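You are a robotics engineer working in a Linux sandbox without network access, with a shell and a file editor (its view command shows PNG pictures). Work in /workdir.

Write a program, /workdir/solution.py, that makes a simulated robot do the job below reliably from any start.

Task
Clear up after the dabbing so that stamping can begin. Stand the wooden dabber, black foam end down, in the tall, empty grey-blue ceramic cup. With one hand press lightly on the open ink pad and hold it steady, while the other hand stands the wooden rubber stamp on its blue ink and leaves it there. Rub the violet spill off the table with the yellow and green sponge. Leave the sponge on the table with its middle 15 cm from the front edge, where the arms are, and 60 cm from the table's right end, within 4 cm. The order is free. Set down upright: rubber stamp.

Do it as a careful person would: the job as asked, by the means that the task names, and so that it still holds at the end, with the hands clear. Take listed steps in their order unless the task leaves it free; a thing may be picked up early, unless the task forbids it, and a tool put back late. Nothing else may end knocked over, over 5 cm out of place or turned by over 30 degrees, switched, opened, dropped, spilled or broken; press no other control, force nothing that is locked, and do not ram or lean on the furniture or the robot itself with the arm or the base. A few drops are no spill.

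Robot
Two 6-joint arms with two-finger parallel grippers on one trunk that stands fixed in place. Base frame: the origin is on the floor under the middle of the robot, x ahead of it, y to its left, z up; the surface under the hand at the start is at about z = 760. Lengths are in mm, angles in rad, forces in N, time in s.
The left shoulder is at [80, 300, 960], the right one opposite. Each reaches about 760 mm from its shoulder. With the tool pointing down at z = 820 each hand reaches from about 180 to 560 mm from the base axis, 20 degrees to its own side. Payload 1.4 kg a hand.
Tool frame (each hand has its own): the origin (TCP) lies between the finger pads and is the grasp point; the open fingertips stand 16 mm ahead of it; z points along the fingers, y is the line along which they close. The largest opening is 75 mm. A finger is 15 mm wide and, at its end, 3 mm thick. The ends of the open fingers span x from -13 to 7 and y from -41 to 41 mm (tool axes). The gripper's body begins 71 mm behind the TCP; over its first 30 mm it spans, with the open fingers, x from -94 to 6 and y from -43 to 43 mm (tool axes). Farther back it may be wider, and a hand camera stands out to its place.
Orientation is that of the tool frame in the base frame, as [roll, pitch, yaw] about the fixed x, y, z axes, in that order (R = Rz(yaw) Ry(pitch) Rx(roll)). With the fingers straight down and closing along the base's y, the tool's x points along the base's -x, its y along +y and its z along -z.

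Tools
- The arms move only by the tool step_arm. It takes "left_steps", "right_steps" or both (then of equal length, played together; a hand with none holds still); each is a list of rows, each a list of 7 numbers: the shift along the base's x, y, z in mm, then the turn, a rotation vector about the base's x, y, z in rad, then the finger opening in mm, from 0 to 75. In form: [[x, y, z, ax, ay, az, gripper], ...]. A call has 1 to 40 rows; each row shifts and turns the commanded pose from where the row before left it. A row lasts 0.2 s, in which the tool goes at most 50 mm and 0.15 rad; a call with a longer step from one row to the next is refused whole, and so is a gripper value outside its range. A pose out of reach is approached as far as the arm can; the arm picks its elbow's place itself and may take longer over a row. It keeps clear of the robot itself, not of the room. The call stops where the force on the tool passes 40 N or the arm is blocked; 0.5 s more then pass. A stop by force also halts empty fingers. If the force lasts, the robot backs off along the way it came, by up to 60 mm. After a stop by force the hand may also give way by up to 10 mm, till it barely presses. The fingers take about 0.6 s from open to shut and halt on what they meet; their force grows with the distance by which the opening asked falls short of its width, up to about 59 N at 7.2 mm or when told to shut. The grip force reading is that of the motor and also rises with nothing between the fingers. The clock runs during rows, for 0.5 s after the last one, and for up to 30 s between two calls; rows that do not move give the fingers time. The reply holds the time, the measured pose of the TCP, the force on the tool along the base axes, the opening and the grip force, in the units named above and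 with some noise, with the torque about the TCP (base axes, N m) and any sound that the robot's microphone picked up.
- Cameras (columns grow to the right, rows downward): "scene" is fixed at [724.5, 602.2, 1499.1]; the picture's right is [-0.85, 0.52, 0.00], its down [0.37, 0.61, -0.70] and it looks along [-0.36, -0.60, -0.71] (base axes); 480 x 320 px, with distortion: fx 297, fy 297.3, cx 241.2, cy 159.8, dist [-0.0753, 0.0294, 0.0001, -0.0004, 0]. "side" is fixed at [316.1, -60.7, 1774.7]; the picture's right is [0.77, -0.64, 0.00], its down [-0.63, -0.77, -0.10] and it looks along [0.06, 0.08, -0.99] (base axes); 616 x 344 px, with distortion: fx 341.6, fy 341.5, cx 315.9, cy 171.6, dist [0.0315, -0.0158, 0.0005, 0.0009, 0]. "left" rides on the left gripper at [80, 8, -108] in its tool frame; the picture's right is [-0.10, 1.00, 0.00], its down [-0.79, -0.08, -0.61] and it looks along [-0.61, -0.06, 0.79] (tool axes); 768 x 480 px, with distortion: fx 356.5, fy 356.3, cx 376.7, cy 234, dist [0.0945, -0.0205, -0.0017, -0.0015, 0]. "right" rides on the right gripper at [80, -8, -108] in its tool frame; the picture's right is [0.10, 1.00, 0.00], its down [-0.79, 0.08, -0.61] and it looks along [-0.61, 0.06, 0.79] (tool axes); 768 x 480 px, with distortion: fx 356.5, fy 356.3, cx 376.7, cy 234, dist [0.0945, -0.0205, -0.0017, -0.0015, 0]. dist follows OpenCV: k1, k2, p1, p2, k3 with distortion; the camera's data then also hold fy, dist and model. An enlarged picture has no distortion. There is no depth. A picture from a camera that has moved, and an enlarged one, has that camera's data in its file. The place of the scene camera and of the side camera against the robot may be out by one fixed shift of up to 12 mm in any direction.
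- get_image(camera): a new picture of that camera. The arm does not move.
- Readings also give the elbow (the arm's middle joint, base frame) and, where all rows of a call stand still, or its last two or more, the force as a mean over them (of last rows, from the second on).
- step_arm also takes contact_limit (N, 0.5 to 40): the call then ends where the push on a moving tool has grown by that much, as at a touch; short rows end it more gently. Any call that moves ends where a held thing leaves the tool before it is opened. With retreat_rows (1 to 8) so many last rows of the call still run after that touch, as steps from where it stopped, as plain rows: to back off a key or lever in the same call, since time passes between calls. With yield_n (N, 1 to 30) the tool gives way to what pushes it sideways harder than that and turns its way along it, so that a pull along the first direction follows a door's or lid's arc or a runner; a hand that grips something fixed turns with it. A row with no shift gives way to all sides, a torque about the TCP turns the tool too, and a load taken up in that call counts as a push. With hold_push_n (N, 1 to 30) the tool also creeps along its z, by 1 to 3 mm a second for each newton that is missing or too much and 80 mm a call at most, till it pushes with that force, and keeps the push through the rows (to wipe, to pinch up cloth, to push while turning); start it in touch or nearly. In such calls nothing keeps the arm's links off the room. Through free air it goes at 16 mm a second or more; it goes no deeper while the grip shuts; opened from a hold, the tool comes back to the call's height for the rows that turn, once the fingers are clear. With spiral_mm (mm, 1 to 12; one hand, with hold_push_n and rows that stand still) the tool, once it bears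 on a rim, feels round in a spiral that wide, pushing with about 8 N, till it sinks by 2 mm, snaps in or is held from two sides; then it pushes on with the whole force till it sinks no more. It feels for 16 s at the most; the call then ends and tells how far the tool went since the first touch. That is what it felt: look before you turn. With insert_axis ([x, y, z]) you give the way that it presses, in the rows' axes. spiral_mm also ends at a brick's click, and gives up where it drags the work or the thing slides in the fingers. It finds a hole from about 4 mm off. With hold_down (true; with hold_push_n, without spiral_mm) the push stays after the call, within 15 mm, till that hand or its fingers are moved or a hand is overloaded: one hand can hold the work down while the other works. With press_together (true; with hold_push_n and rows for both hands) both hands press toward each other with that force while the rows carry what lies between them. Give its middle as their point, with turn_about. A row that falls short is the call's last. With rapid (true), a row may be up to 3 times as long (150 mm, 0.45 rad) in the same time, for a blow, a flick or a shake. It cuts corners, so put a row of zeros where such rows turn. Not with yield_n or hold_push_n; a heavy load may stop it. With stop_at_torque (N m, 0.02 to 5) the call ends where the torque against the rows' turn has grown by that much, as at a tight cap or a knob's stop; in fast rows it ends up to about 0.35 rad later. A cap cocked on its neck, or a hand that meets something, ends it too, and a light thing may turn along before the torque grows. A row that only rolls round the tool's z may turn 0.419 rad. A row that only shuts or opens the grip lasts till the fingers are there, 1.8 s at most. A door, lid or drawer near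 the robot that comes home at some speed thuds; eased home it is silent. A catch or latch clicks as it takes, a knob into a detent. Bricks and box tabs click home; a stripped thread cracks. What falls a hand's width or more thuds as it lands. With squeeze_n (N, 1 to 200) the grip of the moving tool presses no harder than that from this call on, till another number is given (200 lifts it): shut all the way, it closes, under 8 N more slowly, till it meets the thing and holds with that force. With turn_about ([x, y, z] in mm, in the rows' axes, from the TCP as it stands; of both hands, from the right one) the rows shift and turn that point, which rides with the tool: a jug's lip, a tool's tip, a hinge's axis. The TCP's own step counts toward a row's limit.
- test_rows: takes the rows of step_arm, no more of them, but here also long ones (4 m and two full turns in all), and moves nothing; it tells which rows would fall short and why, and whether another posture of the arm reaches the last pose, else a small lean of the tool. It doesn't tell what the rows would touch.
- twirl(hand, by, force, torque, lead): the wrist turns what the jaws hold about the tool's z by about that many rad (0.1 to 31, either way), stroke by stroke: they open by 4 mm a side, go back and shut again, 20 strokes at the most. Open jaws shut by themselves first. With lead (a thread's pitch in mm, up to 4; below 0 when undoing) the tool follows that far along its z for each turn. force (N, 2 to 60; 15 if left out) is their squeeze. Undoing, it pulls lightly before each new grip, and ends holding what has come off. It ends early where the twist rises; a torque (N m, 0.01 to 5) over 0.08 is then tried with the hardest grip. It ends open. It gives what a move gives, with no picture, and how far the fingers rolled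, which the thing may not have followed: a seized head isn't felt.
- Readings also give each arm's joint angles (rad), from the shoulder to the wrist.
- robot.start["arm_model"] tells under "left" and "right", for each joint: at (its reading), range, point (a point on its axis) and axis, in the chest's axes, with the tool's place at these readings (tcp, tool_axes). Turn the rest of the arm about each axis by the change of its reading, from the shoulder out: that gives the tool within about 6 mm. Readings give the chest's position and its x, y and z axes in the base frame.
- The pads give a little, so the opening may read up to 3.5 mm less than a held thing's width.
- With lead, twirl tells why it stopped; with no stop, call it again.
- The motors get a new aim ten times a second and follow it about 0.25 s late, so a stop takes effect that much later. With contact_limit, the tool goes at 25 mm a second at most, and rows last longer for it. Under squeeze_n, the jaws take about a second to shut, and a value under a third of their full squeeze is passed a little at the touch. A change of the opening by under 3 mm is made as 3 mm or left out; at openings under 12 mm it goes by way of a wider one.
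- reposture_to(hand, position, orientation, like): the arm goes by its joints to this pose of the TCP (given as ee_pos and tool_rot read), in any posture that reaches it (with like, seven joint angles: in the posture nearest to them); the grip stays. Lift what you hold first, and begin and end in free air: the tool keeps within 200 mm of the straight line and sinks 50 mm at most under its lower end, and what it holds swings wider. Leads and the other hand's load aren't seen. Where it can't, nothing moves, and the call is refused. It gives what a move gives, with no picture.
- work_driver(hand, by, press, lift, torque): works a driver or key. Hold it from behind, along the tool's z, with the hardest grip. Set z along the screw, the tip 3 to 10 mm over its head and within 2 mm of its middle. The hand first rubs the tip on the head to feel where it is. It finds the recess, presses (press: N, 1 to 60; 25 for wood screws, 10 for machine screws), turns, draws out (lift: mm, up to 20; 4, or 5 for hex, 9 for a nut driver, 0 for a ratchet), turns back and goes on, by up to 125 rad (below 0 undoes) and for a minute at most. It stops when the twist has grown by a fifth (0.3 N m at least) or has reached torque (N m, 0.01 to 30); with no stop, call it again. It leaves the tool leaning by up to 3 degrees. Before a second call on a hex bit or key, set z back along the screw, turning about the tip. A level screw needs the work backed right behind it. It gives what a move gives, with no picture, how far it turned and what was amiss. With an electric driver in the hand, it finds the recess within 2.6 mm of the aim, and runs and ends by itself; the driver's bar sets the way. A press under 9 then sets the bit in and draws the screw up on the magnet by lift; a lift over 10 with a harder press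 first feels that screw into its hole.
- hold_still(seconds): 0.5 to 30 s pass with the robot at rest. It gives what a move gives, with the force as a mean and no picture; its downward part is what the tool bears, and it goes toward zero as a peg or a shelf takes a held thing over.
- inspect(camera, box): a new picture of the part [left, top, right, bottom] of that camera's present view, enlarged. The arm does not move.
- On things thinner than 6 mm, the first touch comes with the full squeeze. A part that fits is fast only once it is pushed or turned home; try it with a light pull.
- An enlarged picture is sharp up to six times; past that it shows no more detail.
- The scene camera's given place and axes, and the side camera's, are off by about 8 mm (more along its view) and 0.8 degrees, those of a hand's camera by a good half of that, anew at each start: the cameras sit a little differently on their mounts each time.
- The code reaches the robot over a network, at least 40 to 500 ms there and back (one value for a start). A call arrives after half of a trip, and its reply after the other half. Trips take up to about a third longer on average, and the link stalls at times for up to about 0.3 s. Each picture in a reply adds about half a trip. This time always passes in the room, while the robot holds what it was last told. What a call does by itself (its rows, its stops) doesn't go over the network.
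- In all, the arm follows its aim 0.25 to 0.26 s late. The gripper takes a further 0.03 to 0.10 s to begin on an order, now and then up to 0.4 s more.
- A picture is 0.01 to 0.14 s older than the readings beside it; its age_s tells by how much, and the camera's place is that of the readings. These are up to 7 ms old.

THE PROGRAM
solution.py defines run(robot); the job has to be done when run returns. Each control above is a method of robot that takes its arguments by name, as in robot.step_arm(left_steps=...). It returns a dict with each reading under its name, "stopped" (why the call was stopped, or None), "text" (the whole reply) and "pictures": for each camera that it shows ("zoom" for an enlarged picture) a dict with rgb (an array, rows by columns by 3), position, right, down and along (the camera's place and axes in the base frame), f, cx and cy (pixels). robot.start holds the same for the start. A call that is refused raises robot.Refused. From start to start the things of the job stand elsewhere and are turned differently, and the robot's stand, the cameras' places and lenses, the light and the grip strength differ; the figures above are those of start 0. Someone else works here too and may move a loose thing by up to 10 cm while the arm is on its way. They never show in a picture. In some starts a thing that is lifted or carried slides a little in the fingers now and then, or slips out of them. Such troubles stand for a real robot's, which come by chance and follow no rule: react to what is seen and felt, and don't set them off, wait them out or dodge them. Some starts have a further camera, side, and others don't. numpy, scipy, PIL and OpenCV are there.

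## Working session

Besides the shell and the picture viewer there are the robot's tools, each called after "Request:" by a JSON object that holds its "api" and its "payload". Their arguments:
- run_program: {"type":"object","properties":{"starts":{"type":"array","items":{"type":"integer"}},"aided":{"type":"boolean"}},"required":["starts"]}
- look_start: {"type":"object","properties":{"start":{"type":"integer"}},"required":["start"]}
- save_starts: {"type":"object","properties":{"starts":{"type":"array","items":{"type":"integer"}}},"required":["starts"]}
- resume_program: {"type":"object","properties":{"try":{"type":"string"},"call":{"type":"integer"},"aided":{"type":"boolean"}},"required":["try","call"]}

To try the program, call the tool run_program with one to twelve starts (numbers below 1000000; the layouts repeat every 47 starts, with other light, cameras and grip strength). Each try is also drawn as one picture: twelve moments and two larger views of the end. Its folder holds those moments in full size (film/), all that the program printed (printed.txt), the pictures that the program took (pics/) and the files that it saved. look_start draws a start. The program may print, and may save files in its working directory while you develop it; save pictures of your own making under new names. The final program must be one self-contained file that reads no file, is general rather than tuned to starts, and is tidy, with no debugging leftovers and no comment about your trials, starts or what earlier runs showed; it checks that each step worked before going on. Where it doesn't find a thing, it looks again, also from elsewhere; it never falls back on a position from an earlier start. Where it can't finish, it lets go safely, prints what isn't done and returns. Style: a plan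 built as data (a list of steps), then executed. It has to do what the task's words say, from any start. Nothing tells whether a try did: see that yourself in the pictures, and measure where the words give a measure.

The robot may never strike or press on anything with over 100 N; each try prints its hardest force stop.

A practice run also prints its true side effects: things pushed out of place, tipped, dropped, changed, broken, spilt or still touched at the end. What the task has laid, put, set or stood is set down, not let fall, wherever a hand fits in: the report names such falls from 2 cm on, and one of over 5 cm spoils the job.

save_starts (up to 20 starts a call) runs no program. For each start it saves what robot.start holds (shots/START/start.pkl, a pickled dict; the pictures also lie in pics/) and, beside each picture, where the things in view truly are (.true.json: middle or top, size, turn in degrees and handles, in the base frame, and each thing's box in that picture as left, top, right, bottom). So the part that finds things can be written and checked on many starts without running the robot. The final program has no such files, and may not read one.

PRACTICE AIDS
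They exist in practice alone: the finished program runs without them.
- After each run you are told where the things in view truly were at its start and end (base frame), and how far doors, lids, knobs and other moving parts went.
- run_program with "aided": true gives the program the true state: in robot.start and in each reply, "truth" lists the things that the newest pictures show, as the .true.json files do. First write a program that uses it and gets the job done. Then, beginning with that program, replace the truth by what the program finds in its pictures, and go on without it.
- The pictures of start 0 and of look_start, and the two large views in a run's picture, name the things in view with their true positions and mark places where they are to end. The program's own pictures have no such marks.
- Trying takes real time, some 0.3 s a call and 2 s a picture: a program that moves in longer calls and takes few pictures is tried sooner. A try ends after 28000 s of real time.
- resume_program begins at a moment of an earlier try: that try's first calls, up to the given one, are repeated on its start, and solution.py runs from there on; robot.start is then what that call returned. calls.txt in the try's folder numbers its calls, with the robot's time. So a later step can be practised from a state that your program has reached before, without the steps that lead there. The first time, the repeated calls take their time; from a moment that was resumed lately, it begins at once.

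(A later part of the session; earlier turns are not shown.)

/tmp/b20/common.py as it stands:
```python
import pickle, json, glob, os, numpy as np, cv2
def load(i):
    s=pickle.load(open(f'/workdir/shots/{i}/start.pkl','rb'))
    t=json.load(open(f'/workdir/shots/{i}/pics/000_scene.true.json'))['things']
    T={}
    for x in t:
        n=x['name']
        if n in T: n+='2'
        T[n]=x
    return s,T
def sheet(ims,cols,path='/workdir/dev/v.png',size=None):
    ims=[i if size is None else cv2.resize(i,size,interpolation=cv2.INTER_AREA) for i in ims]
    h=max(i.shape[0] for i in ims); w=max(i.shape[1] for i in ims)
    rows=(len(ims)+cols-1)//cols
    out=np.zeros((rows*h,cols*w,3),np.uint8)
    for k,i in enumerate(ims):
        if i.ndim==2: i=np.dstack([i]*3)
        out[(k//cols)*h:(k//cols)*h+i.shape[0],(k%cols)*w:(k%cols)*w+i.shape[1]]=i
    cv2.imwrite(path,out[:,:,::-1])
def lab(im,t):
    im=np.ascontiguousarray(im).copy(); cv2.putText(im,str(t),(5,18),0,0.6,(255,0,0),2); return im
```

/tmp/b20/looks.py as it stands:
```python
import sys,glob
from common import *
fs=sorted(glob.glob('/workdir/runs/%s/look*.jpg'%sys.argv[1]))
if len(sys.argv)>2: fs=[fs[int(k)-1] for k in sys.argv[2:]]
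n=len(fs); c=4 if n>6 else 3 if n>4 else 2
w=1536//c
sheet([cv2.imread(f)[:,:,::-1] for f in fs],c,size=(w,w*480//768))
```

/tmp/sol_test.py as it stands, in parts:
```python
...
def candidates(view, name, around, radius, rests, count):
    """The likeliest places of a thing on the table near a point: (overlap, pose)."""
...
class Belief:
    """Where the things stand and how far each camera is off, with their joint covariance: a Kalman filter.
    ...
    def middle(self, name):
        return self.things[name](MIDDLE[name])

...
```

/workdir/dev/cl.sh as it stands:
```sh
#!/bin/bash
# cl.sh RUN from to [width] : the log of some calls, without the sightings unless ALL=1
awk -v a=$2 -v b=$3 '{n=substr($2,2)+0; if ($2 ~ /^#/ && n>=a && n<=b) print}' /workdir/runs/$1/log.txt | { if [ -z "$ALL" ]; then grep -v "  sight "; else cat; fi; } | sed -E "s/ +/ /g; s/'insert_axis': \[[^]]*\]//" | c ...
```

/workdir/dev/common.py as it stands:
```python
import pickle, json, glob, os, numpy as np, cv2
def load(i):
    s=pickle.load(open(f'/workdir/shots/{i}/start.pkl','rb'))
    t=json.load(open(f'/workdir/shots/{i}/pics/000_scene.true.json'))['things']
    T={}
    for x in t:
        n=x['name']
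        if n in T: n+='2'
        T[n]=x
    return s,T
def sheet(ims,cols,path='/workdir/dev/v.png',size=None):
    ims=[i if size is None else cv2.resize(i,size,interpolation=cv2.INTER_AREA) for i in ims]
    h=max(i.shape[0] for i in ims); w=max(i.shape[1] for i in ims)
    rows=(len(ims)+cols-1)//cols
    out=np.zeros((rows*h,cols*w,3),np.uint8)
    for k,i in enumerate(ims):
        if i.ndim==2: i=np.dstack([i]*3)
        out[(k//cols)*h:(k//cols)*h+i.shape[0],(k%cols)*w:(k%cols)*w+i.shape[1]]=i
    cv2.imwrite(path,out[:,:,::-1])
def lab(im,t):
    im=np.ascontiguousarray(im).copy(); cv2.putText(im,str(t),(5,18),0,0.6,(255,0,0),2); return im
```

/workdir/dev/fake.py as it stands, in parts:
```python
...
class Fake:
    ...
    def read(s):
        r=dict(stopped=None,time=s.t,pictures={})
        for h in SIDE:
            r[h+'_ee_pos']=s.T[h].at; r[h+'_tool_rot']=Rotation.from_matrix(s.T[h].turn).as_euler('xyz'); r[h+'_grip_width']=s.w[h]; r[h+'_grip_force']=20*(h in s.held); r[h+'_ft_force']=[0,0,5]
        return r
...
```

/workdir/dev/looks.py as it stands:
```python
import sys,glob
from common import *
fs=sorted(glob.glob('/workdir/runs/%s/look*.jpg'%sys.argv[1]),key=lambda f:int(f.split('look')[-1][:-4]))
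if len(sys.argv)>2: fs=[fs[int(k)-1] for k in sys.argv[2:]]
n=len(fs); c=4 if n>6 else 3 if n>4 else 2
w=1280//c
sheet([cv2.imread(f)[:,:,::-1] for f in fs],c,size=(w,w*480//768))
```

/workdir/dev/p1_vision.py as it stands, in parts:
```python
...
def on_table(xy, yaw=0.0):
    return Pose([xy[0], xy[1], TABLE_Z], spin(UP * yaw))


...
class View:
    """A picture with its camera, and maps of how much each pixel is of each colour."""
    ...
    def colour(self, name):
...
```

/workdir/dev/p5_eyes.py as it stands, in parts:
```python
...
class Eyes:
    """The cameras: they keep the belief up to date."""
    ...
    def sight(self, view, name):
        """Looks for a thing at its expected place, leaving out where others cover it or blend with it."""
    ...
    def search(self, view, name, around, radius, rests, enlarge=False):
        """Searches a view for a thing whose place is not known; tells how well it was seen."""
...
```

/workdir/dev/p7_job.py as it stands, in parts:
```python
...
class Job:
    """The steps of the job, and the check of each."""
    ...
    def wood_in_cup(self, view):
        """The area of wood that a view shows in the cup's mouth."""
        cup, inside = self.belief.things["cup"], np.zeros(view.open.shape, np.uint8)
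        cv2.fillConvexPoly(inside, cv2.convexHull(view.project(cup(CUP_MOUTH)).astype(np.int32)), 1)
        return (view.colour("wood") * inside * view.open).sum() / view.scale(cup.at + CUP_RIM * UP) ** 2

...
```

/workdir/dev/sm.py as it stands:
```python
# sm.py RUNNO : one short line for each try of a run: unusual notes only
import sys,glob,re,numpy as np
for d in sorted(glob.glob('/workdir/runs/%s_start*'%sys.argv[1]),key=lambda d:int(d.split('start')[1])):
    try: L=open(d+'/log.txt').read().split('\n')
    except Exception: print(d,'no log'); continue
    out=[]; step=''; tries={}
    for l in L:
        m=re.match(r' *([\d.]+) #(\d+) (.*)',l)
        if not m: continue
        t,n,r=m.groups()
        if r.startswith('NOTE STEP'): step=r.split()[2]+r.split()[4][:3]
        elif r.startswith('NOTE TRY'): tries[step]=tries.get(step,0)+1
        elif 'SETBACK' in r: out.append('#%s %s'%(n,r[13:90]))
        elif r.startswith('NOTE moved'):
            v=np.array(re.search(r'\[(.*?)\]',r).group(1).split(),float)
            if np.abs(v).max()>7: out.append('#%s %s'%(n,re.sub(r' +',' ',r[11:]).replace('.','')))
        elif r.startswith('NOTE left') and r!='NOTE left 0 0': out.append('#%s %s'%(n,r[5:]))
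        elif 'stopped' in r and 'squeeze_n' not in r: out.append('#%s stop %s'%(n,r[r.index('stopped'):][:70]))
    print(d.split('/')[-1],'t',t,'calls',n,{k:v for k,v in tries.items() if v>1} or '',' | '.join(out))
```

Request:
{"api": "run_program", "payload": {"starts": [20022,64007,77777,31415], "aided": true}}

```text
start 20022: the program ran to its end; ended at 280 s after 205 calls; force stops 0; side effects: none; picture: runs/035_start20022/film.png
truly, at the start (base frame, mm): varnish dabber middle [439.0, 257.0, 810.0], turned -12.0 degrees; brush pot middle [576.0, -99.0, 807.0], turned 2.0 degrees; rubber stamp middle [593.0, 351.0, 799.0], turned 142.0 degrees; ink pad middle [640.0, 63.0, 768.0], turned 167.0 degrees; ink pad top [648.0, 98.0, 774.0], turned 167.0 degrees; sponge middle [442.0, -217.0, 776.0]; craft table top [738.0, -50.0, 760.0], turned -90.0 degrees; paint rag middle [687.0, -466.0, 761.0], its own corners [[606.0, -399.0, 761.0], [625.0, -546.0, 763.0], [767.0, -531.0, 767.0], [754.0, -386.0, 762.0]], 100% lying open; yellow wide brush middle [710.0, 409.0, 765.0], turned 3.0 degrees; turntable plate middle [750.0, 280.0, 801.0], turned to -0.0 degrees (shut 0.0, open 360.0); paint palette middle [744.0, -247.0, 765.0], turned -89.0 degrees; painting turntable middle [750.0, 280.0, 776.0], turned -90.0 degrees; old silver disc middle [690.0, 530.0, 761.0], turned -78.0 degrees; yellow wide brush bristles middle [803.0, 414.0, 766.0], turned to 0.3 degrees (shut 0.0, open 65.0); rinse jar middle [820.0, -415.0, 805.0], turned -90.0 degrees
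truly, at the end (base frame, mm): varnish dabber middle [584.0, -107.0, 816.0], turned -21.0 degrees; brush pot middle [577.0, -100.0, 807.0], turned 0.0 degrees; rubber stamp middle [576.0, 110.0, 813.0], turned 171.0 degrees; ink pad middle [570.0, 77.0, 768.0], turned 171.0 degrees; ink pad top [576.0, 112.0, 774.0], turned 171.0 degrees; sponge middle [504.0, -279.0, 776.0]; craft table top [738.0, -50.0, 760.0], turned -90.0 degrees
truly, parts that move: turntable plate turns from 0 (shut) to 360 (open) degrees: -0 at the start, -0 to -0 on the way, -0 at the end; yellow wide brush bristles turns from 0 (shut) to 65 (open) degrees: 0.3 at the start, 0.3 to 0.3 on the way, 0.3 at the end; brown flat brush bristles turns from 0 (shut) to 65 (open) degrees: 0.2 at the start, 0.2 to 0.2 on the way, 0.2 at the end

start 64007: the program ran to its end; ended at 291 s after 197 calls; force stops 0; side effects: none; picture: runs/035_start64007/film.png
truly, at the start (base frame, mm): varnish dabber middle [463.0, 189.0, 810.0], turned -66.0 degrees; brush pot middle [591.0, -82.0, 807.0], turned -40.0 degrees; rubber stamp middle [490.0, 360.0, 799.0], turned 72.0 degrees; ink pad middle [629.0, 84.0, 768.0], turned 0.0 degrees; ink pad top [629.0, 48.0, 774.0], turned 0.0 degrees; sponge middle [390.0, -275.0, 776.0]; craft table top [688.0, -50.0, 760.0], turned -90.0 degrees; yellow wide brush middle [660.0, 409.0, 765.0], turned 3.0 degrees; turntable plate middle [700.0, 280.0, 801.0], turned to -0.0 degrees (shut 0.0, open 360.0); paint rag middle [637.0, -466.0, 761.0], its own corners [[556.0, -399.0, 761.0], [575.0, -546.0, 763.0], [717.0, -531.0, 767.0], [704.0, -386.0, 762.0]], 100% lying open; paint palette middle [694.0, -247.0, 765.0], turned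 -89.0 degrees; painting turntable middle [700.0, 280.0, 776.0], turned -90.0 degrees; old silver disc middle [640.0, 530.0, 761.0], turned -78.0 degrees; rinse jar middle [770.0, -415.0, 805.0], turned -90.0 degrees; half-painted disc middle [746.0, -69.0, 761.0], turned 12.0 degrees
truly, at the end (base frame, mm): varnish dabber middle [593.0, -81.0, 816.0], turned -59.0 degrees; brush pot middle [590.0, -82.0, 807.0], turned -39.0 degrees; rubber stamp middle [628.0, 48.0, 813.0], turned 0.0 degrees; ink pad middle [629.0, 83.0, 768.0], turned 0.0 degrees; ink pad top [629.0, 47.0, 774.0], turned 0.0 degrees; sponge middle [438.0, -249.0, 776.0]; craft table top [688.0, -50.0, 760.0], turned -90.0 degrees; paint rag middle [637.0, -466.0, 761.0], its own corners [[556.0, -399.0, 761.0], [575.0, -546.0, 763.0], [717.0, -531.0, 767.0], [704.0, -386.0, 762.0]], 100% lying open
truly, parts that move: turntable plate turns from 0 (shut) to 360 (open) degrees: -0 at the start, -0 to -0 on the way, -0 at the end; brown flat brush bristles turns from 0 (shut) to 65 (open) degrees: 0.2 at the start, 0.2 to 0.2 on the way, 0.2 at the end; yellow wide brush bristles turns from 0 (shut) to 65 (open) degrees: 0.3 at the start, 0.3 to 0.3 on the way, 0.3 at the end; red liner brush bristles turns from 0 (shut) to 65 (open) degrees: 0.8 at the start, 0.8 to 0.8 on the way, 0.8 at the end; blue round brush bristles turns from 0 (shut) to 65 (open) degrees: 0.3 at the start, 0.3 to 0.3 on the way, 0.3 at the end

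start 77777: the program ran to its end; ended at 431 s after 279 calls; force stops 0; side effects: none; picture: runs/035_start77777/film.png
truly, at the start (base frame, mm): varnish dabber middle [366.0, 106.0, 810.0], turned -31.0 degrees; brush pot middle [715.0, -3.0, 807.0], turned 98.0 degrees; rubber stamp middle [431.0, 244.0, 799.0], turned 153.0 degrees; ink pad middle [508.0, 123.0, 768.0], turned 1.0 degrees; ink pad top [508.0, 87.0, 774.0], turned 1.0 degrees; sponge middle [401.0, -297.0, 776.0]; craft table top [738.0, -100.0, 760.0], turned -90.0 degrees; yellow wide brush middle [710.0, 359.0, 765.0], turned 3.0 degrees; old silver disc middle [690.0, 480.0, 761.0], turned -78.0 degrees; paint palette middle [744.0, -297.0, 765.0], turned -89.0 degrees; turntable plate middle [750.0, 230.0, 801.0], turned to -0.0 degrees (shut 0.0, open 360.0); painting turntable middle [750.0, 230.0, 776.0], turned -90.0 degrees; paint rag middle [687.0, -516.0, 761.0], its own corners [[606.0, -449.0, 761.0], [625.0, -596.0, 763.0], [767.0, -581.0, 767.0], [754.0, -436.0, 762.0]], 100% lying open; yellow wide brush bristles middle [803.0, 364.0, 766.0], turned to 0.3 degrees (shut 0.0, open 65.0); sanding block middle [700.0, 610.0, 775.0], turned -5.0 degrees
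truly, at the end (base frame, mm): varnish dabber middle [718.0, -3.0, 816.0], turned -11.0 degrees; brush pot middle [714.0, -3.0, 807.0], turned 97.0 degrees; rubber stamp middle [507.0, 90.0, 813.0], turned -179.0 degrees; ink pad middle [508.0, 123.0, 768.0], turned 1.0 degrees; ink pad top [509.0, 87.0, 774.0], turned 1.0 degrees; sponge middle [493.0, -305.0, 776.0]; craft table top [738.0, -100.0, 760.0], turned -90.0 degrees
truly, parts that move: turntable plate turns from 0 (shut) to 360 (open) degrees: -0 at the start, -0 to -0 on the way, -0 at the end; yellow wide brush bristles turns from 0 (shut) to 65 (open) degrees: 0.3 at the start, 0.3 to 0.3 on the way, 0.3 at the end; brown flat brush bristles turns from 0 (shut) to 65 (open) degrees: 0.2 at the start, 0.2 to 0.2 on the way, 0.2 at the end
stand the dabber in the cup: the dabber is not seen

start 31415: the program ran to its end; ended at 278 s after 189 calls; force stops 0; side effects: none; picture: runs/035_start31415/film.png
truly, at the start (base frame, mm): varnish dabber middle [433.0, 71.0, 810.0], turned 2.0 degrees; brush pot middle [727.0, -80.0, 807.0], turned 164.0 degrees; rubber stamp middle [537.0, 332.0, 799.0], turned 123.0 degrees; ink pad middle [625.0, 91.0, 768.0], turned -29.0 degrees; ink pad top [608.0, 59.0, 774.0], turned -29.0 degrees; sponge middle [431.0, -243.0, 776.0]; craft table top [788.0, -50.0, 760.0], turned -90.0 degrees; paint rag middle [737.0, -466.0, 761.0], its own corners [[656.0, -399.0, 761.0], [675.0, -546.0, 763.0], [817.0, -531.0, 767.0], [804.0, -386.0, 762.0]], 100% lying open; yellow wide brush middle [760.0, 409.0, 765.0], turned 3.0 degrees; turntable plate middle [800.0, 280.0, 801.0], turned to -0.0 degrees (shut 0.0, open 360.0); paint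 palette middle [794.0, -247.0, 765.0], turned -89.0 degrees; painting turntable middle [800.0, 280.0, 776.0], turned -90.0 degrees; old silver disc middle [740.0, 530.0, 761.0], turned -78.0 degrees
truly, at the end (base frame, mm): varnish dabber middle [732.0, -77.0, 816.0], turned -16.0 degrees; brush pot middle [726.0, -80.0, 807.0], turned 164.0 degrees; rubber stamp middle [610.0, 60.0, 813.0], turned 151.0 degrees; ink pad middle [626.0, 90.0, 768.0], turned -29.0 degrees; ink pad top [609.0, 59.0, 774.0], turned -29.0 degrees; sponge middle [542.0, -252.0, 776.0]; craft table top [788.0, -50.0, 760.0], turned -90.0 degrees
truly, parts that move: turntable plate turns from 0 (shut) to 360 (open) degrees: -0 at the start, -0 to -0 on the way, -0 at the end; blue round brush bristles turns from 0 (shut) to 65 (open) degrees: 0.3 at the start, 0.3 to 0.3 on the way, 0.3 at the end; yellow wide brush bristles turns from 0 (shut) to 65 (open) degrees: 0.3 at the start, 0.3 to 0.3 on the way, 0.3 at the end; brown flat brush bristles turns from 0 (shut) to 65 (open) degrees: 0.2 at the start, 0.2 to 0.2 on the way, 0.2 at the end; red liner brush bristles turns from 0 (shut) to 65 (open) degrees: 0.8 at the start, 0.8 to 0.8 on the way, 0.8 at the end
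```

```bash
cd /workdir/dev; python3 sm.py 035; grep -n "NOTE \(end\|front\|corner\|sponge\|wood\)" /workdir/runs/035_start20022/log.txt | cut -c1-200; echo; grep -n "NOTE \(wood\|SETBACK\|TRY\|STEP\|moved\)" /workdir/runs/035_start77777/log.txt | cut -c1-200; grep "NOTE wood" /workdir/runs/0{27,30,35}_*/log.txt | awk '{printf "%.0f ", $NF}'
```

```text
035_start20022 t 279.5 calls 205  #167 ink pad [-65 10 0] to [575 73 768] tilt 0 | #168 ink pad [-9 1 0] to [566 74 768] tilt 0
035_start31415 t 278.2 calls 189  
035_start64007 t 290.6 calls 197  #79 stop stopped in row 4 (right hand): the held thing left the tool; the comma
035_start77777 t 430.7 calls 279 {'standdab': 2} #126 Setback('the dabber is not seen') | #234 left 0 1
61:  46.3 #43 NOTE wood in cup 93.67246702561559
65:  50.5 #46 NOTE front 1663.307014465332 [344.   0. 760.] 3.552713678800501e-15
66:  50.5 #46 NOTE end scene 102.27453117370607 [ 414. -842.  760.] 9.677021982795459
67:  50.5 #46 NOTE end side 34.10062007904053 [ 427.8 -665.7  760. ] 6.463068974112925
70:  54.5 #48 NOTE end right 180.40216369628905 [ 414. -891.  760.] 17.97549746258796
73:  56.5 #50 NOTE end right 144.90797080993653 [ 414. -884.  760.] 14.883761878587531
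76:  58.2 #52 NOTE end right 106.592578125 [ 414. -884.  760.] 15.406159749809227
77:  58.2 #52 NOTE corner (array([ 344., -884.,  760.]), array([ 494., -284.,  760.]))
283: 273.6 #203 NOTE sponge [ 6.3  2.3 16. ] [ 494. -284.  760.]

1:   0.0 #0 NOTE STEP find the things
2:   0.0 #0 NOTE TRY
22:   7.0 #15 NOTE STEP stand the dabber in the cup
23:   7.0 #15 NOTE TRY
64:  51.7 #40 NOTE moved varnish dabber [ 1. -2. -5.] to [718.  -3. 816.] tilt 0
72:  57.4 #45 NOTE wood in cup 0.0
73:  57.4 #45 NOTE TRY
235: 186.6 #126 NOTE SETBACK Setback('the dabber is not seen')
253: 193.8 #136 NOTE wood in cup 98.52505955696707
254: 193.8 #136 NOTE STEP measure the table's right front corner
255: 193.8 #136 NOTE TRY
270: 206.0 #145 NOTE STEP rub the spill off
271: 206.0 #145 NOTE TRY
354: 328.2 #221 NOTE moved sponge [ 0.  0. -2.] to [ 493. -305.  776.] tilt None
374: 348.6 #234 NOTE STEP stand the stamp on the held pad
375: 348.6 #234 NOTE TRY
439: 424.2 #276 NOTE STEP leave the sponge at its place
174 169 169 109 164 127 139 140 130 161 186 146 186 163 152 117 172 176 94 151 160 0 99 
```

```bash
cd /workdir/dev; ALL=1 ./cl.sh 035_start77777 36 52 200 | cut -c1-190; grep "^ *[0-9.]* #[0-9]* look" /workdir/runs/035_start77777/log.txt | awk '{printf "%s:%s ", $2,$4}' | head -c 600
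```

```text
 43.2 #36 r 1 [-2.5 1.8 -0.3] -> [716.5 -3. 964.8] F [-3.1 -0.6 -1.1] w 8.1 37.1 
 46.1 #37 r 11 [ -0.7 0.5 -100.8] -> [717.4 -2.7 867.2] F [-8.6 -2.4 2.6] w 8.1 37.1 
 47.0 #38 r 1 [-1.6 0.2 -3.2] -> [716.3 -2. 866.2] F [-3.9 -1.3 1. ] w 8.1 37.4 
 50.2 #39 r 13 [0. 0. 0.] -> [718.2 -0.1 854.5] F [-10.7 -4.1 6.7] w 8.1 37.1 {'hold_push_n': 2.2, } 
 51.7 #40 NOTE moved varnish dabber [ 1. -2. -5.] to [718. -3. 816.] tilt 0
 51.7 #40 r 4 [0. 0. 0.] -> [719.2 0.3 855.9] F [-6.7 -2.7 5.2] w 30.4 0.0 
 53.4 #41 r 5 [ 0.1 0. 40.1] -> [712.9 -1.6 860.1] F [14.9 4.2 -4.8] w 30.4 0.1 
 54.9 #42 r 4 [ 6.4 1.9 35.9] -> [717.1 -0.2 890. ] F [ 4.4 0.9 -5. ] w 30.4 0.0 
 56.4 #43 r 4 [-41. -41.3 14. ] -> [678.9 -37.6 932.5] F [-5.9 -1.9 2.2] w 30.4 0.1 
 57.4 #44 r 2 [ -2.8 -3.9 -28.5] -> [676.4 -40.3 902.5] F [0.3 0.1 2.6] w 30.4 0.1 
 57.4 #45 sight right cup NO [0.22, 0.61, 0.99] [2.8 4.2 0.5] err [ 0.3 -1.9 0.5] tilt 0
 57.4 #45 look 10 right cup 0.00 cam [-0.1 -0.2 -0.2] [-0.3 -0.7 1.2 -1. 0.9 -0.4] 
 57.4 #45 NOTE wood in cup 0.0
 57.4 #45 NOTE TRY
 57.4 #47 sight scene dabber NO [0.26, 1.0, 1.06] [ -4.2 9.1 -10. ] err [102.2 71.2 -46.5] tilt 0
 57.4 #48 sight scene dabber NO [0.26, 0.83, 0.23] [-2.1 -1.6 4.3] err [120.5 3.7 -46.5] tilt 0
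 57.4 #49 sight scene dabber NO [0.77, 0.2, 2.35] [11.9 9.1 3.8] err [ 61.1 -143.7 -46.5] tilt 0
 57.4 #51 sight side dabber NO [0.13, 0.75, 0.13] [ 1.4 0.1 -0.4] err [-23.9 579. -6. ] tilt 0
 57.4 #52 sight side dabber NO [0.09, 0.86, 3.38] [20.9 -7.1 1. ] err [-273.7 224.7 -46.5] tilt 0
#12:1 #13:2 #17:3 #20:4 #22:5 #24:6 #26:7 #32:8 #34:9 #45:10 #56:11 #59:12 #70:13 #81:14 #83:15 #85:16 #87:17 #90:18 #92:19 #94:20 #96:21 #99:22 #110:23 #112:24 #114:25 #116:26 #119:27 #121:28 #123:29 #125:30 #136:31 #141:32 #143:33 #145:34 #152:35 #155:36 #157:37 #159:38 #163:39 #213:40 #216:41 #230:42 #233:43 #236:44 #239:45 #242:46 #249:47 #253:48 #255:49 #259:50 #261:51 #275:52 #276:53 #278:54 
```

```bash
cd /workdir/dev; python3 looks.py 035_start77777 10 11 12 31; ls -la v.png; ls /workdir/runs/034_start64007/pics | grep png | head -60 | tr '\n' ' '
```

```text
-rw-r--r-- 1 agent agent 1083437 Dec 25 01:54 v.png
000_left.png 000_right.png 000_scene.png 000_side.png 006_scene.png 007_zoom.png 008_zoom.png 009_zoom.png 010_zoom.png 011_zoom.png 012_side.png 013_left.png 014_right.png 015_scene.png 016_side.png 019_right.png 022_right.png 025_right.png 037_right.png 040_right.png 041_scene.png 052_right.png 053_scene.png 054_zoom.png 055_zoom.png 056_zoom.png 057_side.png 058_zoom.png 059_zoom.png 060_zoom.png 064_right.png 067_right.png 070_scene.png 071_zoom.png 072_zoom.png 073_zoom.png 074_side.png 075_zoom.png 076_zoom.png 077_zoom.png 080_right.png 082_scene.png 083_zoom.png 084_zoom.png 085_zoom.png 086_side.png 087_zoom.png 088_zoom.png 089_zoom.png 092_left.png 095_left.png 098_left.png 100_left.png 104_right.png 107_right.png 110_right.png 112_right.png 115_right.png 117_scene.png 118_zoom.png 
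```

View /workdir/dev/v.png

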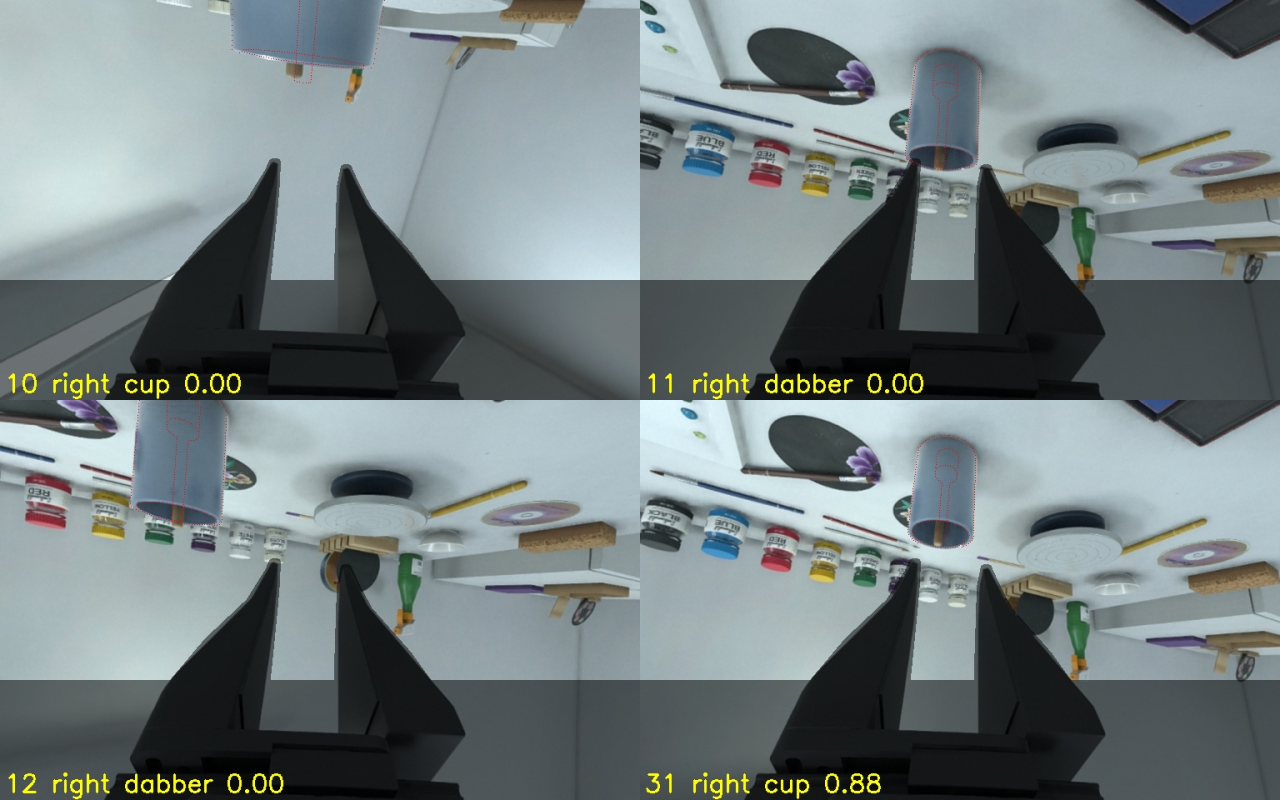

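```bash
cd /workdir/dev; cat common.py | head -40; python3 - <<'EOF'
from common import *
import glob
d='/workdir/runs/034_start64007/pics/'
fs=sorted(glob.glob(d+'*_right.png'))
print([f.split('/')[-1][:3] for f in fs])
sel=[f for f in fs if f.split('/')[-1][:3] in ('037','040','052','064')]
sheet([cv2.imread(f)[:,:,::-1] for f in sel],2,size=(640,400))
EOF
```

```text
import pickle, json, glob, os, numpy as np, cv2
def load(i):
    s=pickle.load(open(f'/workdir/shots/{i}/start.pkl','rb'))
    t=json.load(open(f'/workdir/shots/{i}/pics/000_scene.true.json'))['things']
    T={}
    for x in t:
        n=x['name']
        if n in T: n+='2'
        T[n]=x
    return s,T
def sheet(ims,cols,path='/workdir/dev/v.png',size=None):
    ims=[i if size is None else cv2.resize(i,size,interpolation=cv2.INTER_AREA) for i in ims]
    h=max(i.shape[0] for i in ims); w=max(i.shape[1] for i in ims)
    rows=(len(ims)+cols-1)//cols
    out=np.zeros((rows*h,cols*w,3),np.uint8)
    for k,i in enumerate(ims):
        if i.ndim==2: i=np.dstack([i]*3)
        out[(k//cols)*h:(k//cols)*h+i.shape[0],(k%cols)*w:(k%cols)*w+i.shape[1]]=i
    cv2.imwrite(path,out[:,:,::-1])
def lab(im,t):
    im=np.ascontiguousarray(im).copy(); cv2.putText(im,str(t),(5,18),0,0.6,(255,0,0),2); return im
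['000', '014', '019', '022', '025', '037', '040', '052', '064', '067', '080', '104', '107', '110', '112', '115', '208', '211', '213', '282', '284', '291', '294', '296', '298', '303', '355', '358', '373', '390', '392', '418']
```

View /workdir/dev/v.png

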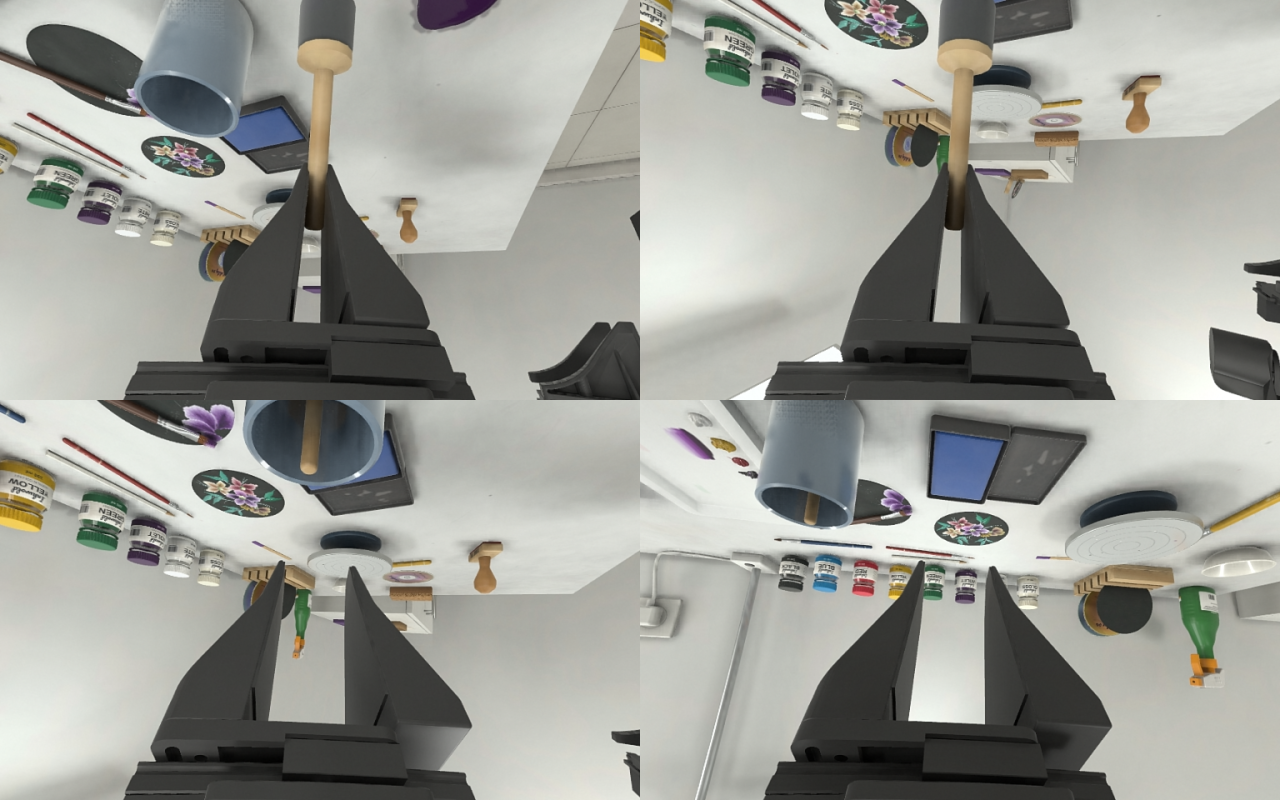

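```bash
cd /workdir/dev; cat > t36.py <<'EOF'
from p7_job import *
from common import sheet
import json,glob
np.set_printoptions(precision=1,suppress=True,linewidth=200)
d='/workdir/runs/034_start64007/pics/'
print(' '.join(f.split('/')[-1][:-4] for f in sorted(glob.glob(d+'*.png')) if 110<int(f.split('/')[-1][:3])<290 and 'zoom' not in f))
def pic(n):
    j=json.load(open(d+n+'.json')); j['rgb']=cv2.imread(d+n+'.png')[:,:,::-1].copy(); return j
print({k:v for k,v in pic('052_right').items() if k!='rgb'})
for n in ['052_right','064_right']:
    v=View('right',pic(n)); v.open[int(.7*480):]=0
    b=Belief(); b.correct=lambda v:None
    b.put('cup',on_table([590,-82]),4)
    print(n,b.sight(v,'cup'),b.last[1:5])
    for o,p in candidates(v,'cup',on_table([590,-82]).at,145,RESTS['cup'],3):
        b.put('cup',p,25); print('  cand',round(o,2),p.at,b.sight(v,'cup'),np.round(b.last[1:4],2),b.things['cup'].at)
EOF
python3 t36.py
```

```text
112_right 115_right 117_scene 121_side 124_scene 129_side 133_left 136_left 138_scene 142_side 145_left 148_scene 152_side 156_left 158_scene 162_side 165_scene 169_side 172_left 175_left 177_scene 181_side 186_left 188_scene 192_side 197_left 200_left 202_left 205_left 208_right 211_right 213_right 216_left 218_scene 222_side 227_left 230_scene 234_side 237_left 239_left 242_scene 246_side 249_left 251_scene 255_side 260_left 262_left 265_left 267_scene 271_side 273_scene 277_side 279_scene 280_side 282_right 284_right 286_scene 288_side
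{'position': [527.6, -204.2, 960.1], 'right': [-0.9157, 0.3854, -0.1138], 'down': [-0.0243, 0.2295, 0.973], 'along': [0.4011, 0.8938, -0.2008], 'f': 356.5, 'cx': 376.7, 'cy': 234.0, 'fy': 356.3, 'dist': [0.0945, -0.0205, -0.0017, -0.0015, 0], 'model': 'radial', 'age_s': 0.035}
052_right 0.5102385369936625 (0.9165961742401123, 0.5566666666666666, np.float64(0.47748370632870346), array([ 3.1, -2.5,  1. , -0. , -0. , -0. ]))
  cand 0.47 [609.9  45.3 760. ] 0.0 [0.4 1.  5.2] [609.9  45.3 760. ]
  cand 0.32 [573.5 -20.6 760. ] 0.0 [ 0.2  0.7 11.1] [573.5 -20.6 760. ]
  cand 0.28 [598.5 -78.1 760. ] 0.5165122624238332 [0.9 0.6 0.5] [593.3 -83.9 760. ]
064_right 0.7654275968380939 (0.8941586017608643, 0.8560311284046692, np.float64(1.7611707406077453), array([ 3.5, -2.4,  7. , -0.1,  0. ,  0. ]))
  cand 0.66 [612.1 -90.  760. ] 0.7684967375826091 [0.9 0.9 4.6] [601.3 -87.5 760. ]
  cand 0.43 [581.8 -80.5 760. ] 0.7745018703863025 [0.9 0.9 5.9] [601.1 -87.4 760. ]
  cand 0.25 [627.7 -63.8 760. ] 0.7753114881925285 [0.9 0.9 7.3] [603.2 -86.6 760. ]
```

```bash
cd /workdir/dev; cat >> t36.py <<'EOF'
ims=[]
for n in ['052_right','064_right','115_right','133_left']:
    v=View('right',pic(n)); v.open[int(.7*480):]=0
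    class J: pass
    j=J(); j.belief=Belief(); j.belief.things['cup']=on_table([592,-83])
    print(n,Job.wood_in_cup(j,v),v.white)
    w=v.colour('wood')
    if n[:3]=='052':
        for y in range(10,90,10): print(y,v.rgb[y,372],v.hue[y,372],v.chroma[y,372],v.light[y,372],w[y,372])
    im=v.rgb.copy(); im[w>.5]=(255,0,0); ims.append(im)
sheet(ims,2,size=(640,400))
EOF
python3 t36.py | tail -13
```

```text
  cand 0.25 [627.7 -63.8 760. ] 0.7753114881925285 [0.9 0.9 7.3] [603.2 -86.6 760. ]
052_right 176.33767969608286 [210. 211. 204.]
10 [80 71 54] -61.12487 0.24312319 0.34174964 0.29662678
20 [84 74 57] -59.36626 0.23976673 0.3597629 0.3174946
30 [90 78 58] -59.81395 0.27072304 0.37637517 0.42035156
40 [98 82 60] -57.044567 0.30991 0.39170587 0.548642
50 [115  97  69] -59.02294 0.32714632 0.45018137 0.71891564
60 [127 106  75] -58.600624 0.34403083 0.49140668 0.8622306
70 [134 111  78] -58.134605 0.34842893 0.5188047 0.93925387
80 [187 157 114] -58.040665 0.32241902 0.7202031 1.0
064_right 55.89824655879366 [204. 205. 198.]
115_right 108.92171188452565 [204. 206. 199.]
133_left 0.0 [206. 203. 194.]
```

View /workdir/dev/v.png

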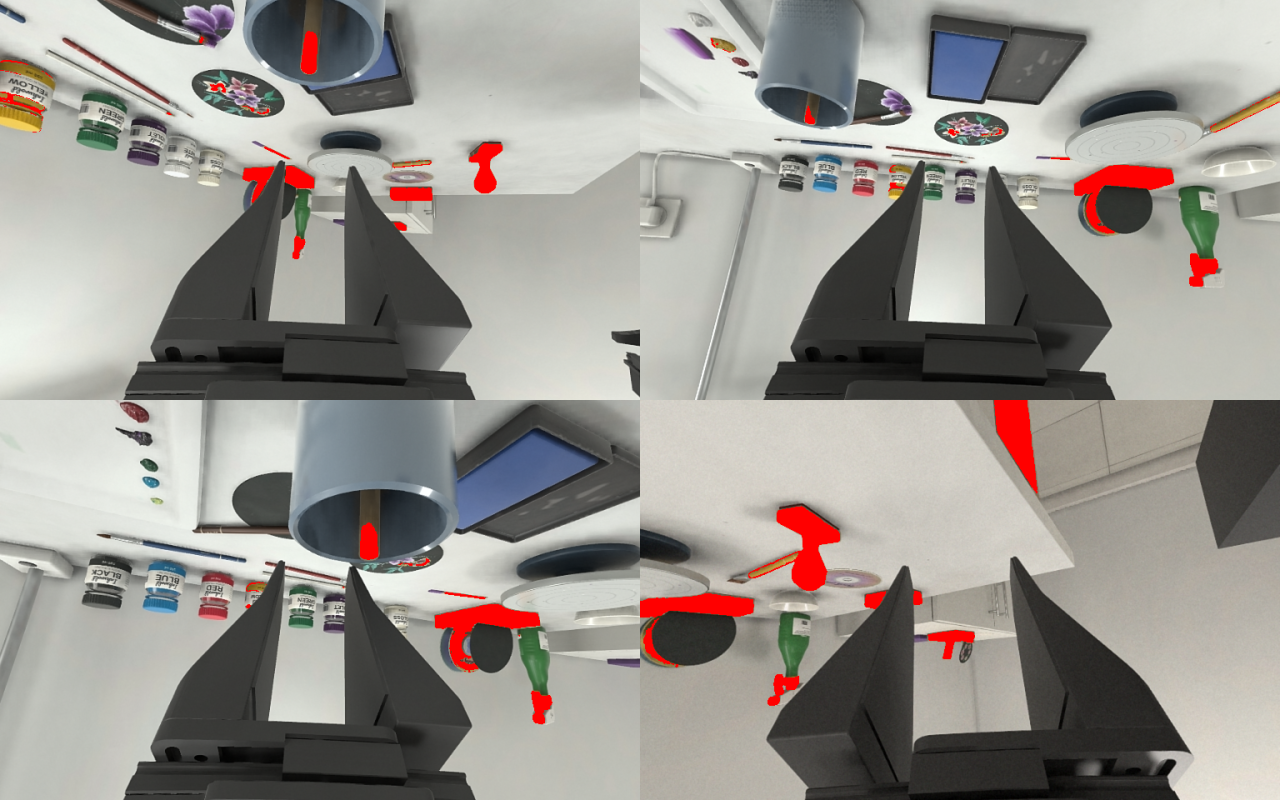

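```bash
cd /workdir/dev; cat > t37.py <<'EOF'
from p7_job import *
from common import sheet
from dv import draw
import json,glob
np.set_printoptions(precision=1,suppress=True,linewidth=200)
d='/workdir/runs/034_start64007/pics/'
def pic(n):
    j=json.load(open(d+n+'.json')); j['rgb']=cv2.imread(d+n+'.png')[:,:,::-1].copy(); return j
rng=np.random.default_rng(0); ims=[]
for k in range(8):
    v=View('right',pic('052_right')); v.open[int(.7*480):]=0
    b=Belief(); b.correct=lambda v:None
    b.covariance[np.ix_(b.slot['right'],b.slot['right'])]*=0.25
    o=rng.normal(0,4,2)
    b.put('cup',on_table(o+[590,-82]),5); b.put('pad',on_table(o+[629,84]),4); b.lost={'dabber'}
    e=Eyes.__new__(Eyes); e.belief=b
    class A:
        def standing(s,but=()): return {n:p for n,p in b.things.items() if n not in but}
    e.arms=A()
    s=e.sight(v,'cup'); l=b.last[1:4]
    s2=s or e.search(v,'cup',on_table(b.middle('cup')).at,145,RESTS['cup'])
    class J: pass
    j=J(); j.belief=b
    print(k,round(s,2),np.round(l,2),round(s2,2),b.things['cup'].at,round(Job.wood_in_cup(j,v)))
EOF
python3 t37.py
python3 - <<'EOF'
import sys; sys.path.insert(0,'/workdir/dev')
from common import *
d='/workdir/runs/034_start64007/pics/'
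ns='054_zoom 055_zoom 056_zoom 058_zoom 059_zoom 060_zoom 067_right 080_right 118_zoom 119_zoom 120_zoom 122_zoom'.split()
sheet([lab(cv2.resize(cv2.imread(d+n+'.png')[:,:,::-1],(320,240)),n) for n in ns],4)
EOF
```

```text
0 0.0 [1.  0.2 0.7] 0.49 [609.4  58.5 760. ] 0
1 0.0 [1.  0.2 0.7] 0.49 [609.6  56.1 760. ] 0
2 0.0 [1.  0.3 1.6] 0.49 [609.3  56.3 760. ] 0
3 0.0 [1.  0.2 1.7] 0.0 [595.2 -78.2 760. ] 178
4 0.0 [1.  0.2 1.6] 0.5 [609.4  55.1 760. ] 0
5 0.0 [1.  0.2 1.4] 0.49 [609.9  56.9 760. ] 0
6 0.0 [1.  0.3 4.6] 0.5 [609.6  59.1 760. ] 0
7 0.0 [1.  0.2 2.3] 0.5 [609.3  56.1 760. ] 0
```

View /workdir/dev/v.png

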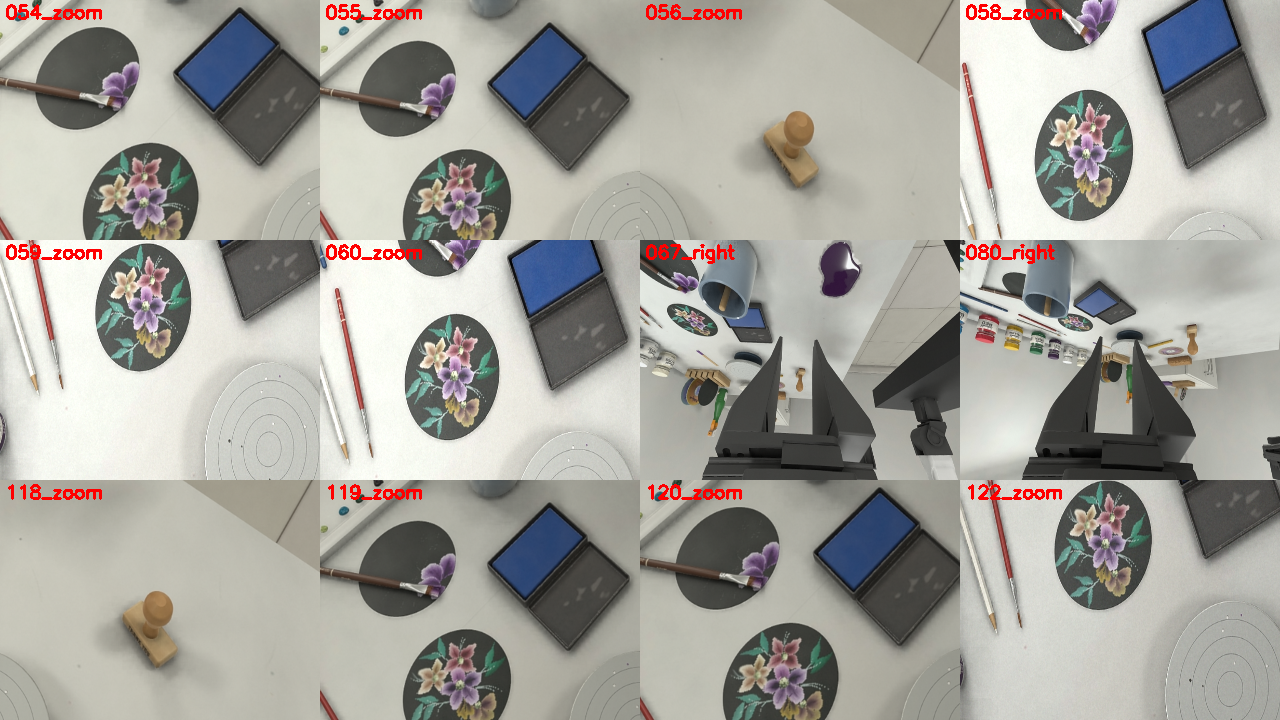

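```bash
cd /workdir/dev; cat > t38.py <<'EOF'
import glob,re,numpy as np,collections
S=collections.defaultdict(list)
for f in sorted(glob.glob('/workdir/runs/0[23]*/log.txt')):
    if int(f.split('/')[3][:3])<24: continue
    for l in open(f):
        m=re.search(r'sight (\w+) (\w+) (OK|NO) \[([-\d.]+), ([-\d.]+), ([-\d.e+]+)\] \[.*?\] err \[(.*?)\]',l)
        if m:
            c,n,ok,s,sh,mh,e=m.groups(); e=np.array(e.split(),float)
            S[n,'hand' if c in('left','right') else 'fixed'].append((ok=='OK',float(s),float(sh),np.hypot(*e[:2]),f.split('/')[3],l.split()[1]))
for k,v in sorted(S.items()):
    t=np.array([x[1] for x in v if x[0] and x[3]<30]); print(k,len(t),np.percentile(t,[0,1,3,10,50]).round(2),'false OK:',[(x[1],x[2],int(x[3]),x[4][:3]+x[4][9:],x[5]) for x in v if x[0] and x[3]>=30][:12])
    print('     high false NO',sorted([(x[1],x[2]) for x in v if not x[0] and x[3]>=40 and x[2]>.3],reverse=True)[:6])
EOF
python3 t38.py
cat > t39.py <<'EOF'
import glob,re,json,numpy as np
for f in sorted(glob.glob('/workdir/runs/0[123]*/log.txt')):
    T=open(f).read(); ends=re.findall(r'NOTE end (\w+) ([\d.]+) \[(.*?)\] ([\d.]+)',T); c=re.search(r'NOTE corner \(array\(\[(.*?)\]',T)
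    if not ends or not c: continue
    st=int(f.split('start')[1].split('/')[0])%47
    if st==35: continue
    th=json.load(open('/workdir/shots/%d/pics/000_scene.true.json'%st))['things']; t=[x for x in th if x['name']=='craft table top'][0]
    y=(t.get('centre') or t.get('top'))[1]-800; x=(t.get('centre') or t.get('top'))[0]-400
    cc=np.array(c.group(1).split(','),float)
    print(f.split('/')[3][:3],f.split('start')[1].split('/')[0],int(y),'|',' '.join('%s%d:%+d/%d'%(a[:2],float(b),float(p.split()[1])-y,float(s)) for a,b,p,s in ends),'| %+d %+d'%(cc[0]-x,cc[1]-y))
EOF
python3 t39.py
```

```text
('cup', 'fixed') 185 [0.45 0.46 0.46 0.5  0.66] false OK: []
     high false NO [(0.0, 0.43), (0.0, 0.41), (0.0, 0.41)]
('cup', 'hand') 401 [0.45 0.46 0.49 0.54 0.77] false OK: [(0.84, 0.56, 120, '024100', '#36'), (0.86, 0.56, 119, '030100', '#33'), (0.81, 0.62, 138, '030134', '#33'), (0.79, 0.51, 115, '030137', '#36'), (0.86, 0.42, 108, '030137', '#49'), (0.78, 0.51, 128, '030137', '#58')]
     high false NO [(0.26, 0.67), (0.25, 0.65), (0.24, 0.78), (0.24, 0.76), (0.24, 0.76), (0.24, 0.68)]
('dabber', 'fixed') 110 [0.58 0.58 0.59 0.77 0.97] false OK: [(0.62, 0.35, 722, '024115', '#32'), (0.81, 0.31, 721, '024115', '#37'), (0.82, 0.31, 720, '024115', '#42'), (0.81, 0.31, 720, '024115', '#47'), (0.8, 0.31, 719, '024115', '#52'), (0.78, 0.31, 721, '024115', '#81')]
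     high false NO [(0.38, 0.31), (0.36, 0.61), (0.34, 0.58), (0.33, 0.61), (0.33, 0.5), (0.33, 0.5)]
('dabber', 'hand') 177 [0.56 0.73 0.78 0.92 1.  ] false OK: []
     high false NO [(0.54, 0.34), (0.53, 1.0), (0.35, 0.89), (0.35, 0.88), (0.34, 0.8), (0.34, 0.76)]
('pad', 'fixed') 202 [0.62 0.78 0.8  0.85 0.98] false OK: []
     high false NO [(0.11, 0.92), (0.04, 0.52), (0.0, 0.96)]
('pad', 'hand') 712 [0.55 0.66 0.73 0.83 0.96] false OK: [(0.75, 0.34, 38, '024102', '#68'), (0.61, 0.31, 34, '027124', '#162')]
     high false NO [(0.53, 0.42), (0.5, 0.38), (0.48, 0.32), (0.44, 0.65), (0.39, 0.56), (0.38, 0.31)]
('sponge', 'fixed') 149 [0.73 0.75 0.78 0.86 0.97] false OK: []
     high false NO [(0.16, 1.0), (0.16, 1.0), (0.16, 1.0), (0.16, 1.0), (0.16, 1.0), (0.16, 1.0)]
('sponge', 'hand') 412 [0.55 0.61 0.75 0.92 1.  ] false OK: [(0.65, 0.98, 47, '024100', '#207')]
     high false NO [(0.65, 0.96), (0.65, 0.93), (0.65, 0.93), (0.55, 1.0), (0.55, 0.97), (0.55, 0.91)]
('stamp', 'fixed') 154 [0.58 0.6  0.61 0.8  0.94] false OK: []
     high false NO [(0.5, 1.0), (0.46, 1.0), (0.43, 1.0), (0.37, 1.0), (0.37, 1.0), (0.37, 1.0)]
('stamp', 'hand') 487 [0.69 0.74 0.75 0.78 0.93] false OK: []
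     high false NO [(0.41, 1.0), (0.36, 1.0), (0.36, 1.0), (0.3, 1.0), (0.0, 1.0), (0.0, 1.0)]Traceback (most recent call last):
  File "/workdir/dev/t39.py", line 7, in <module>
    th=json.load(open('/workdir/shots/%d/pics/000_scene.true.json'%st))['things']; t=[x for x in th if x['name']=='craft table top'][0]
                                                                                     ~~~~~~~~~~~~~~~~~~~~~~~~~~~~~~~~~~~~~~~~~~~~~~~^^^
IndexError: list index out of range
```

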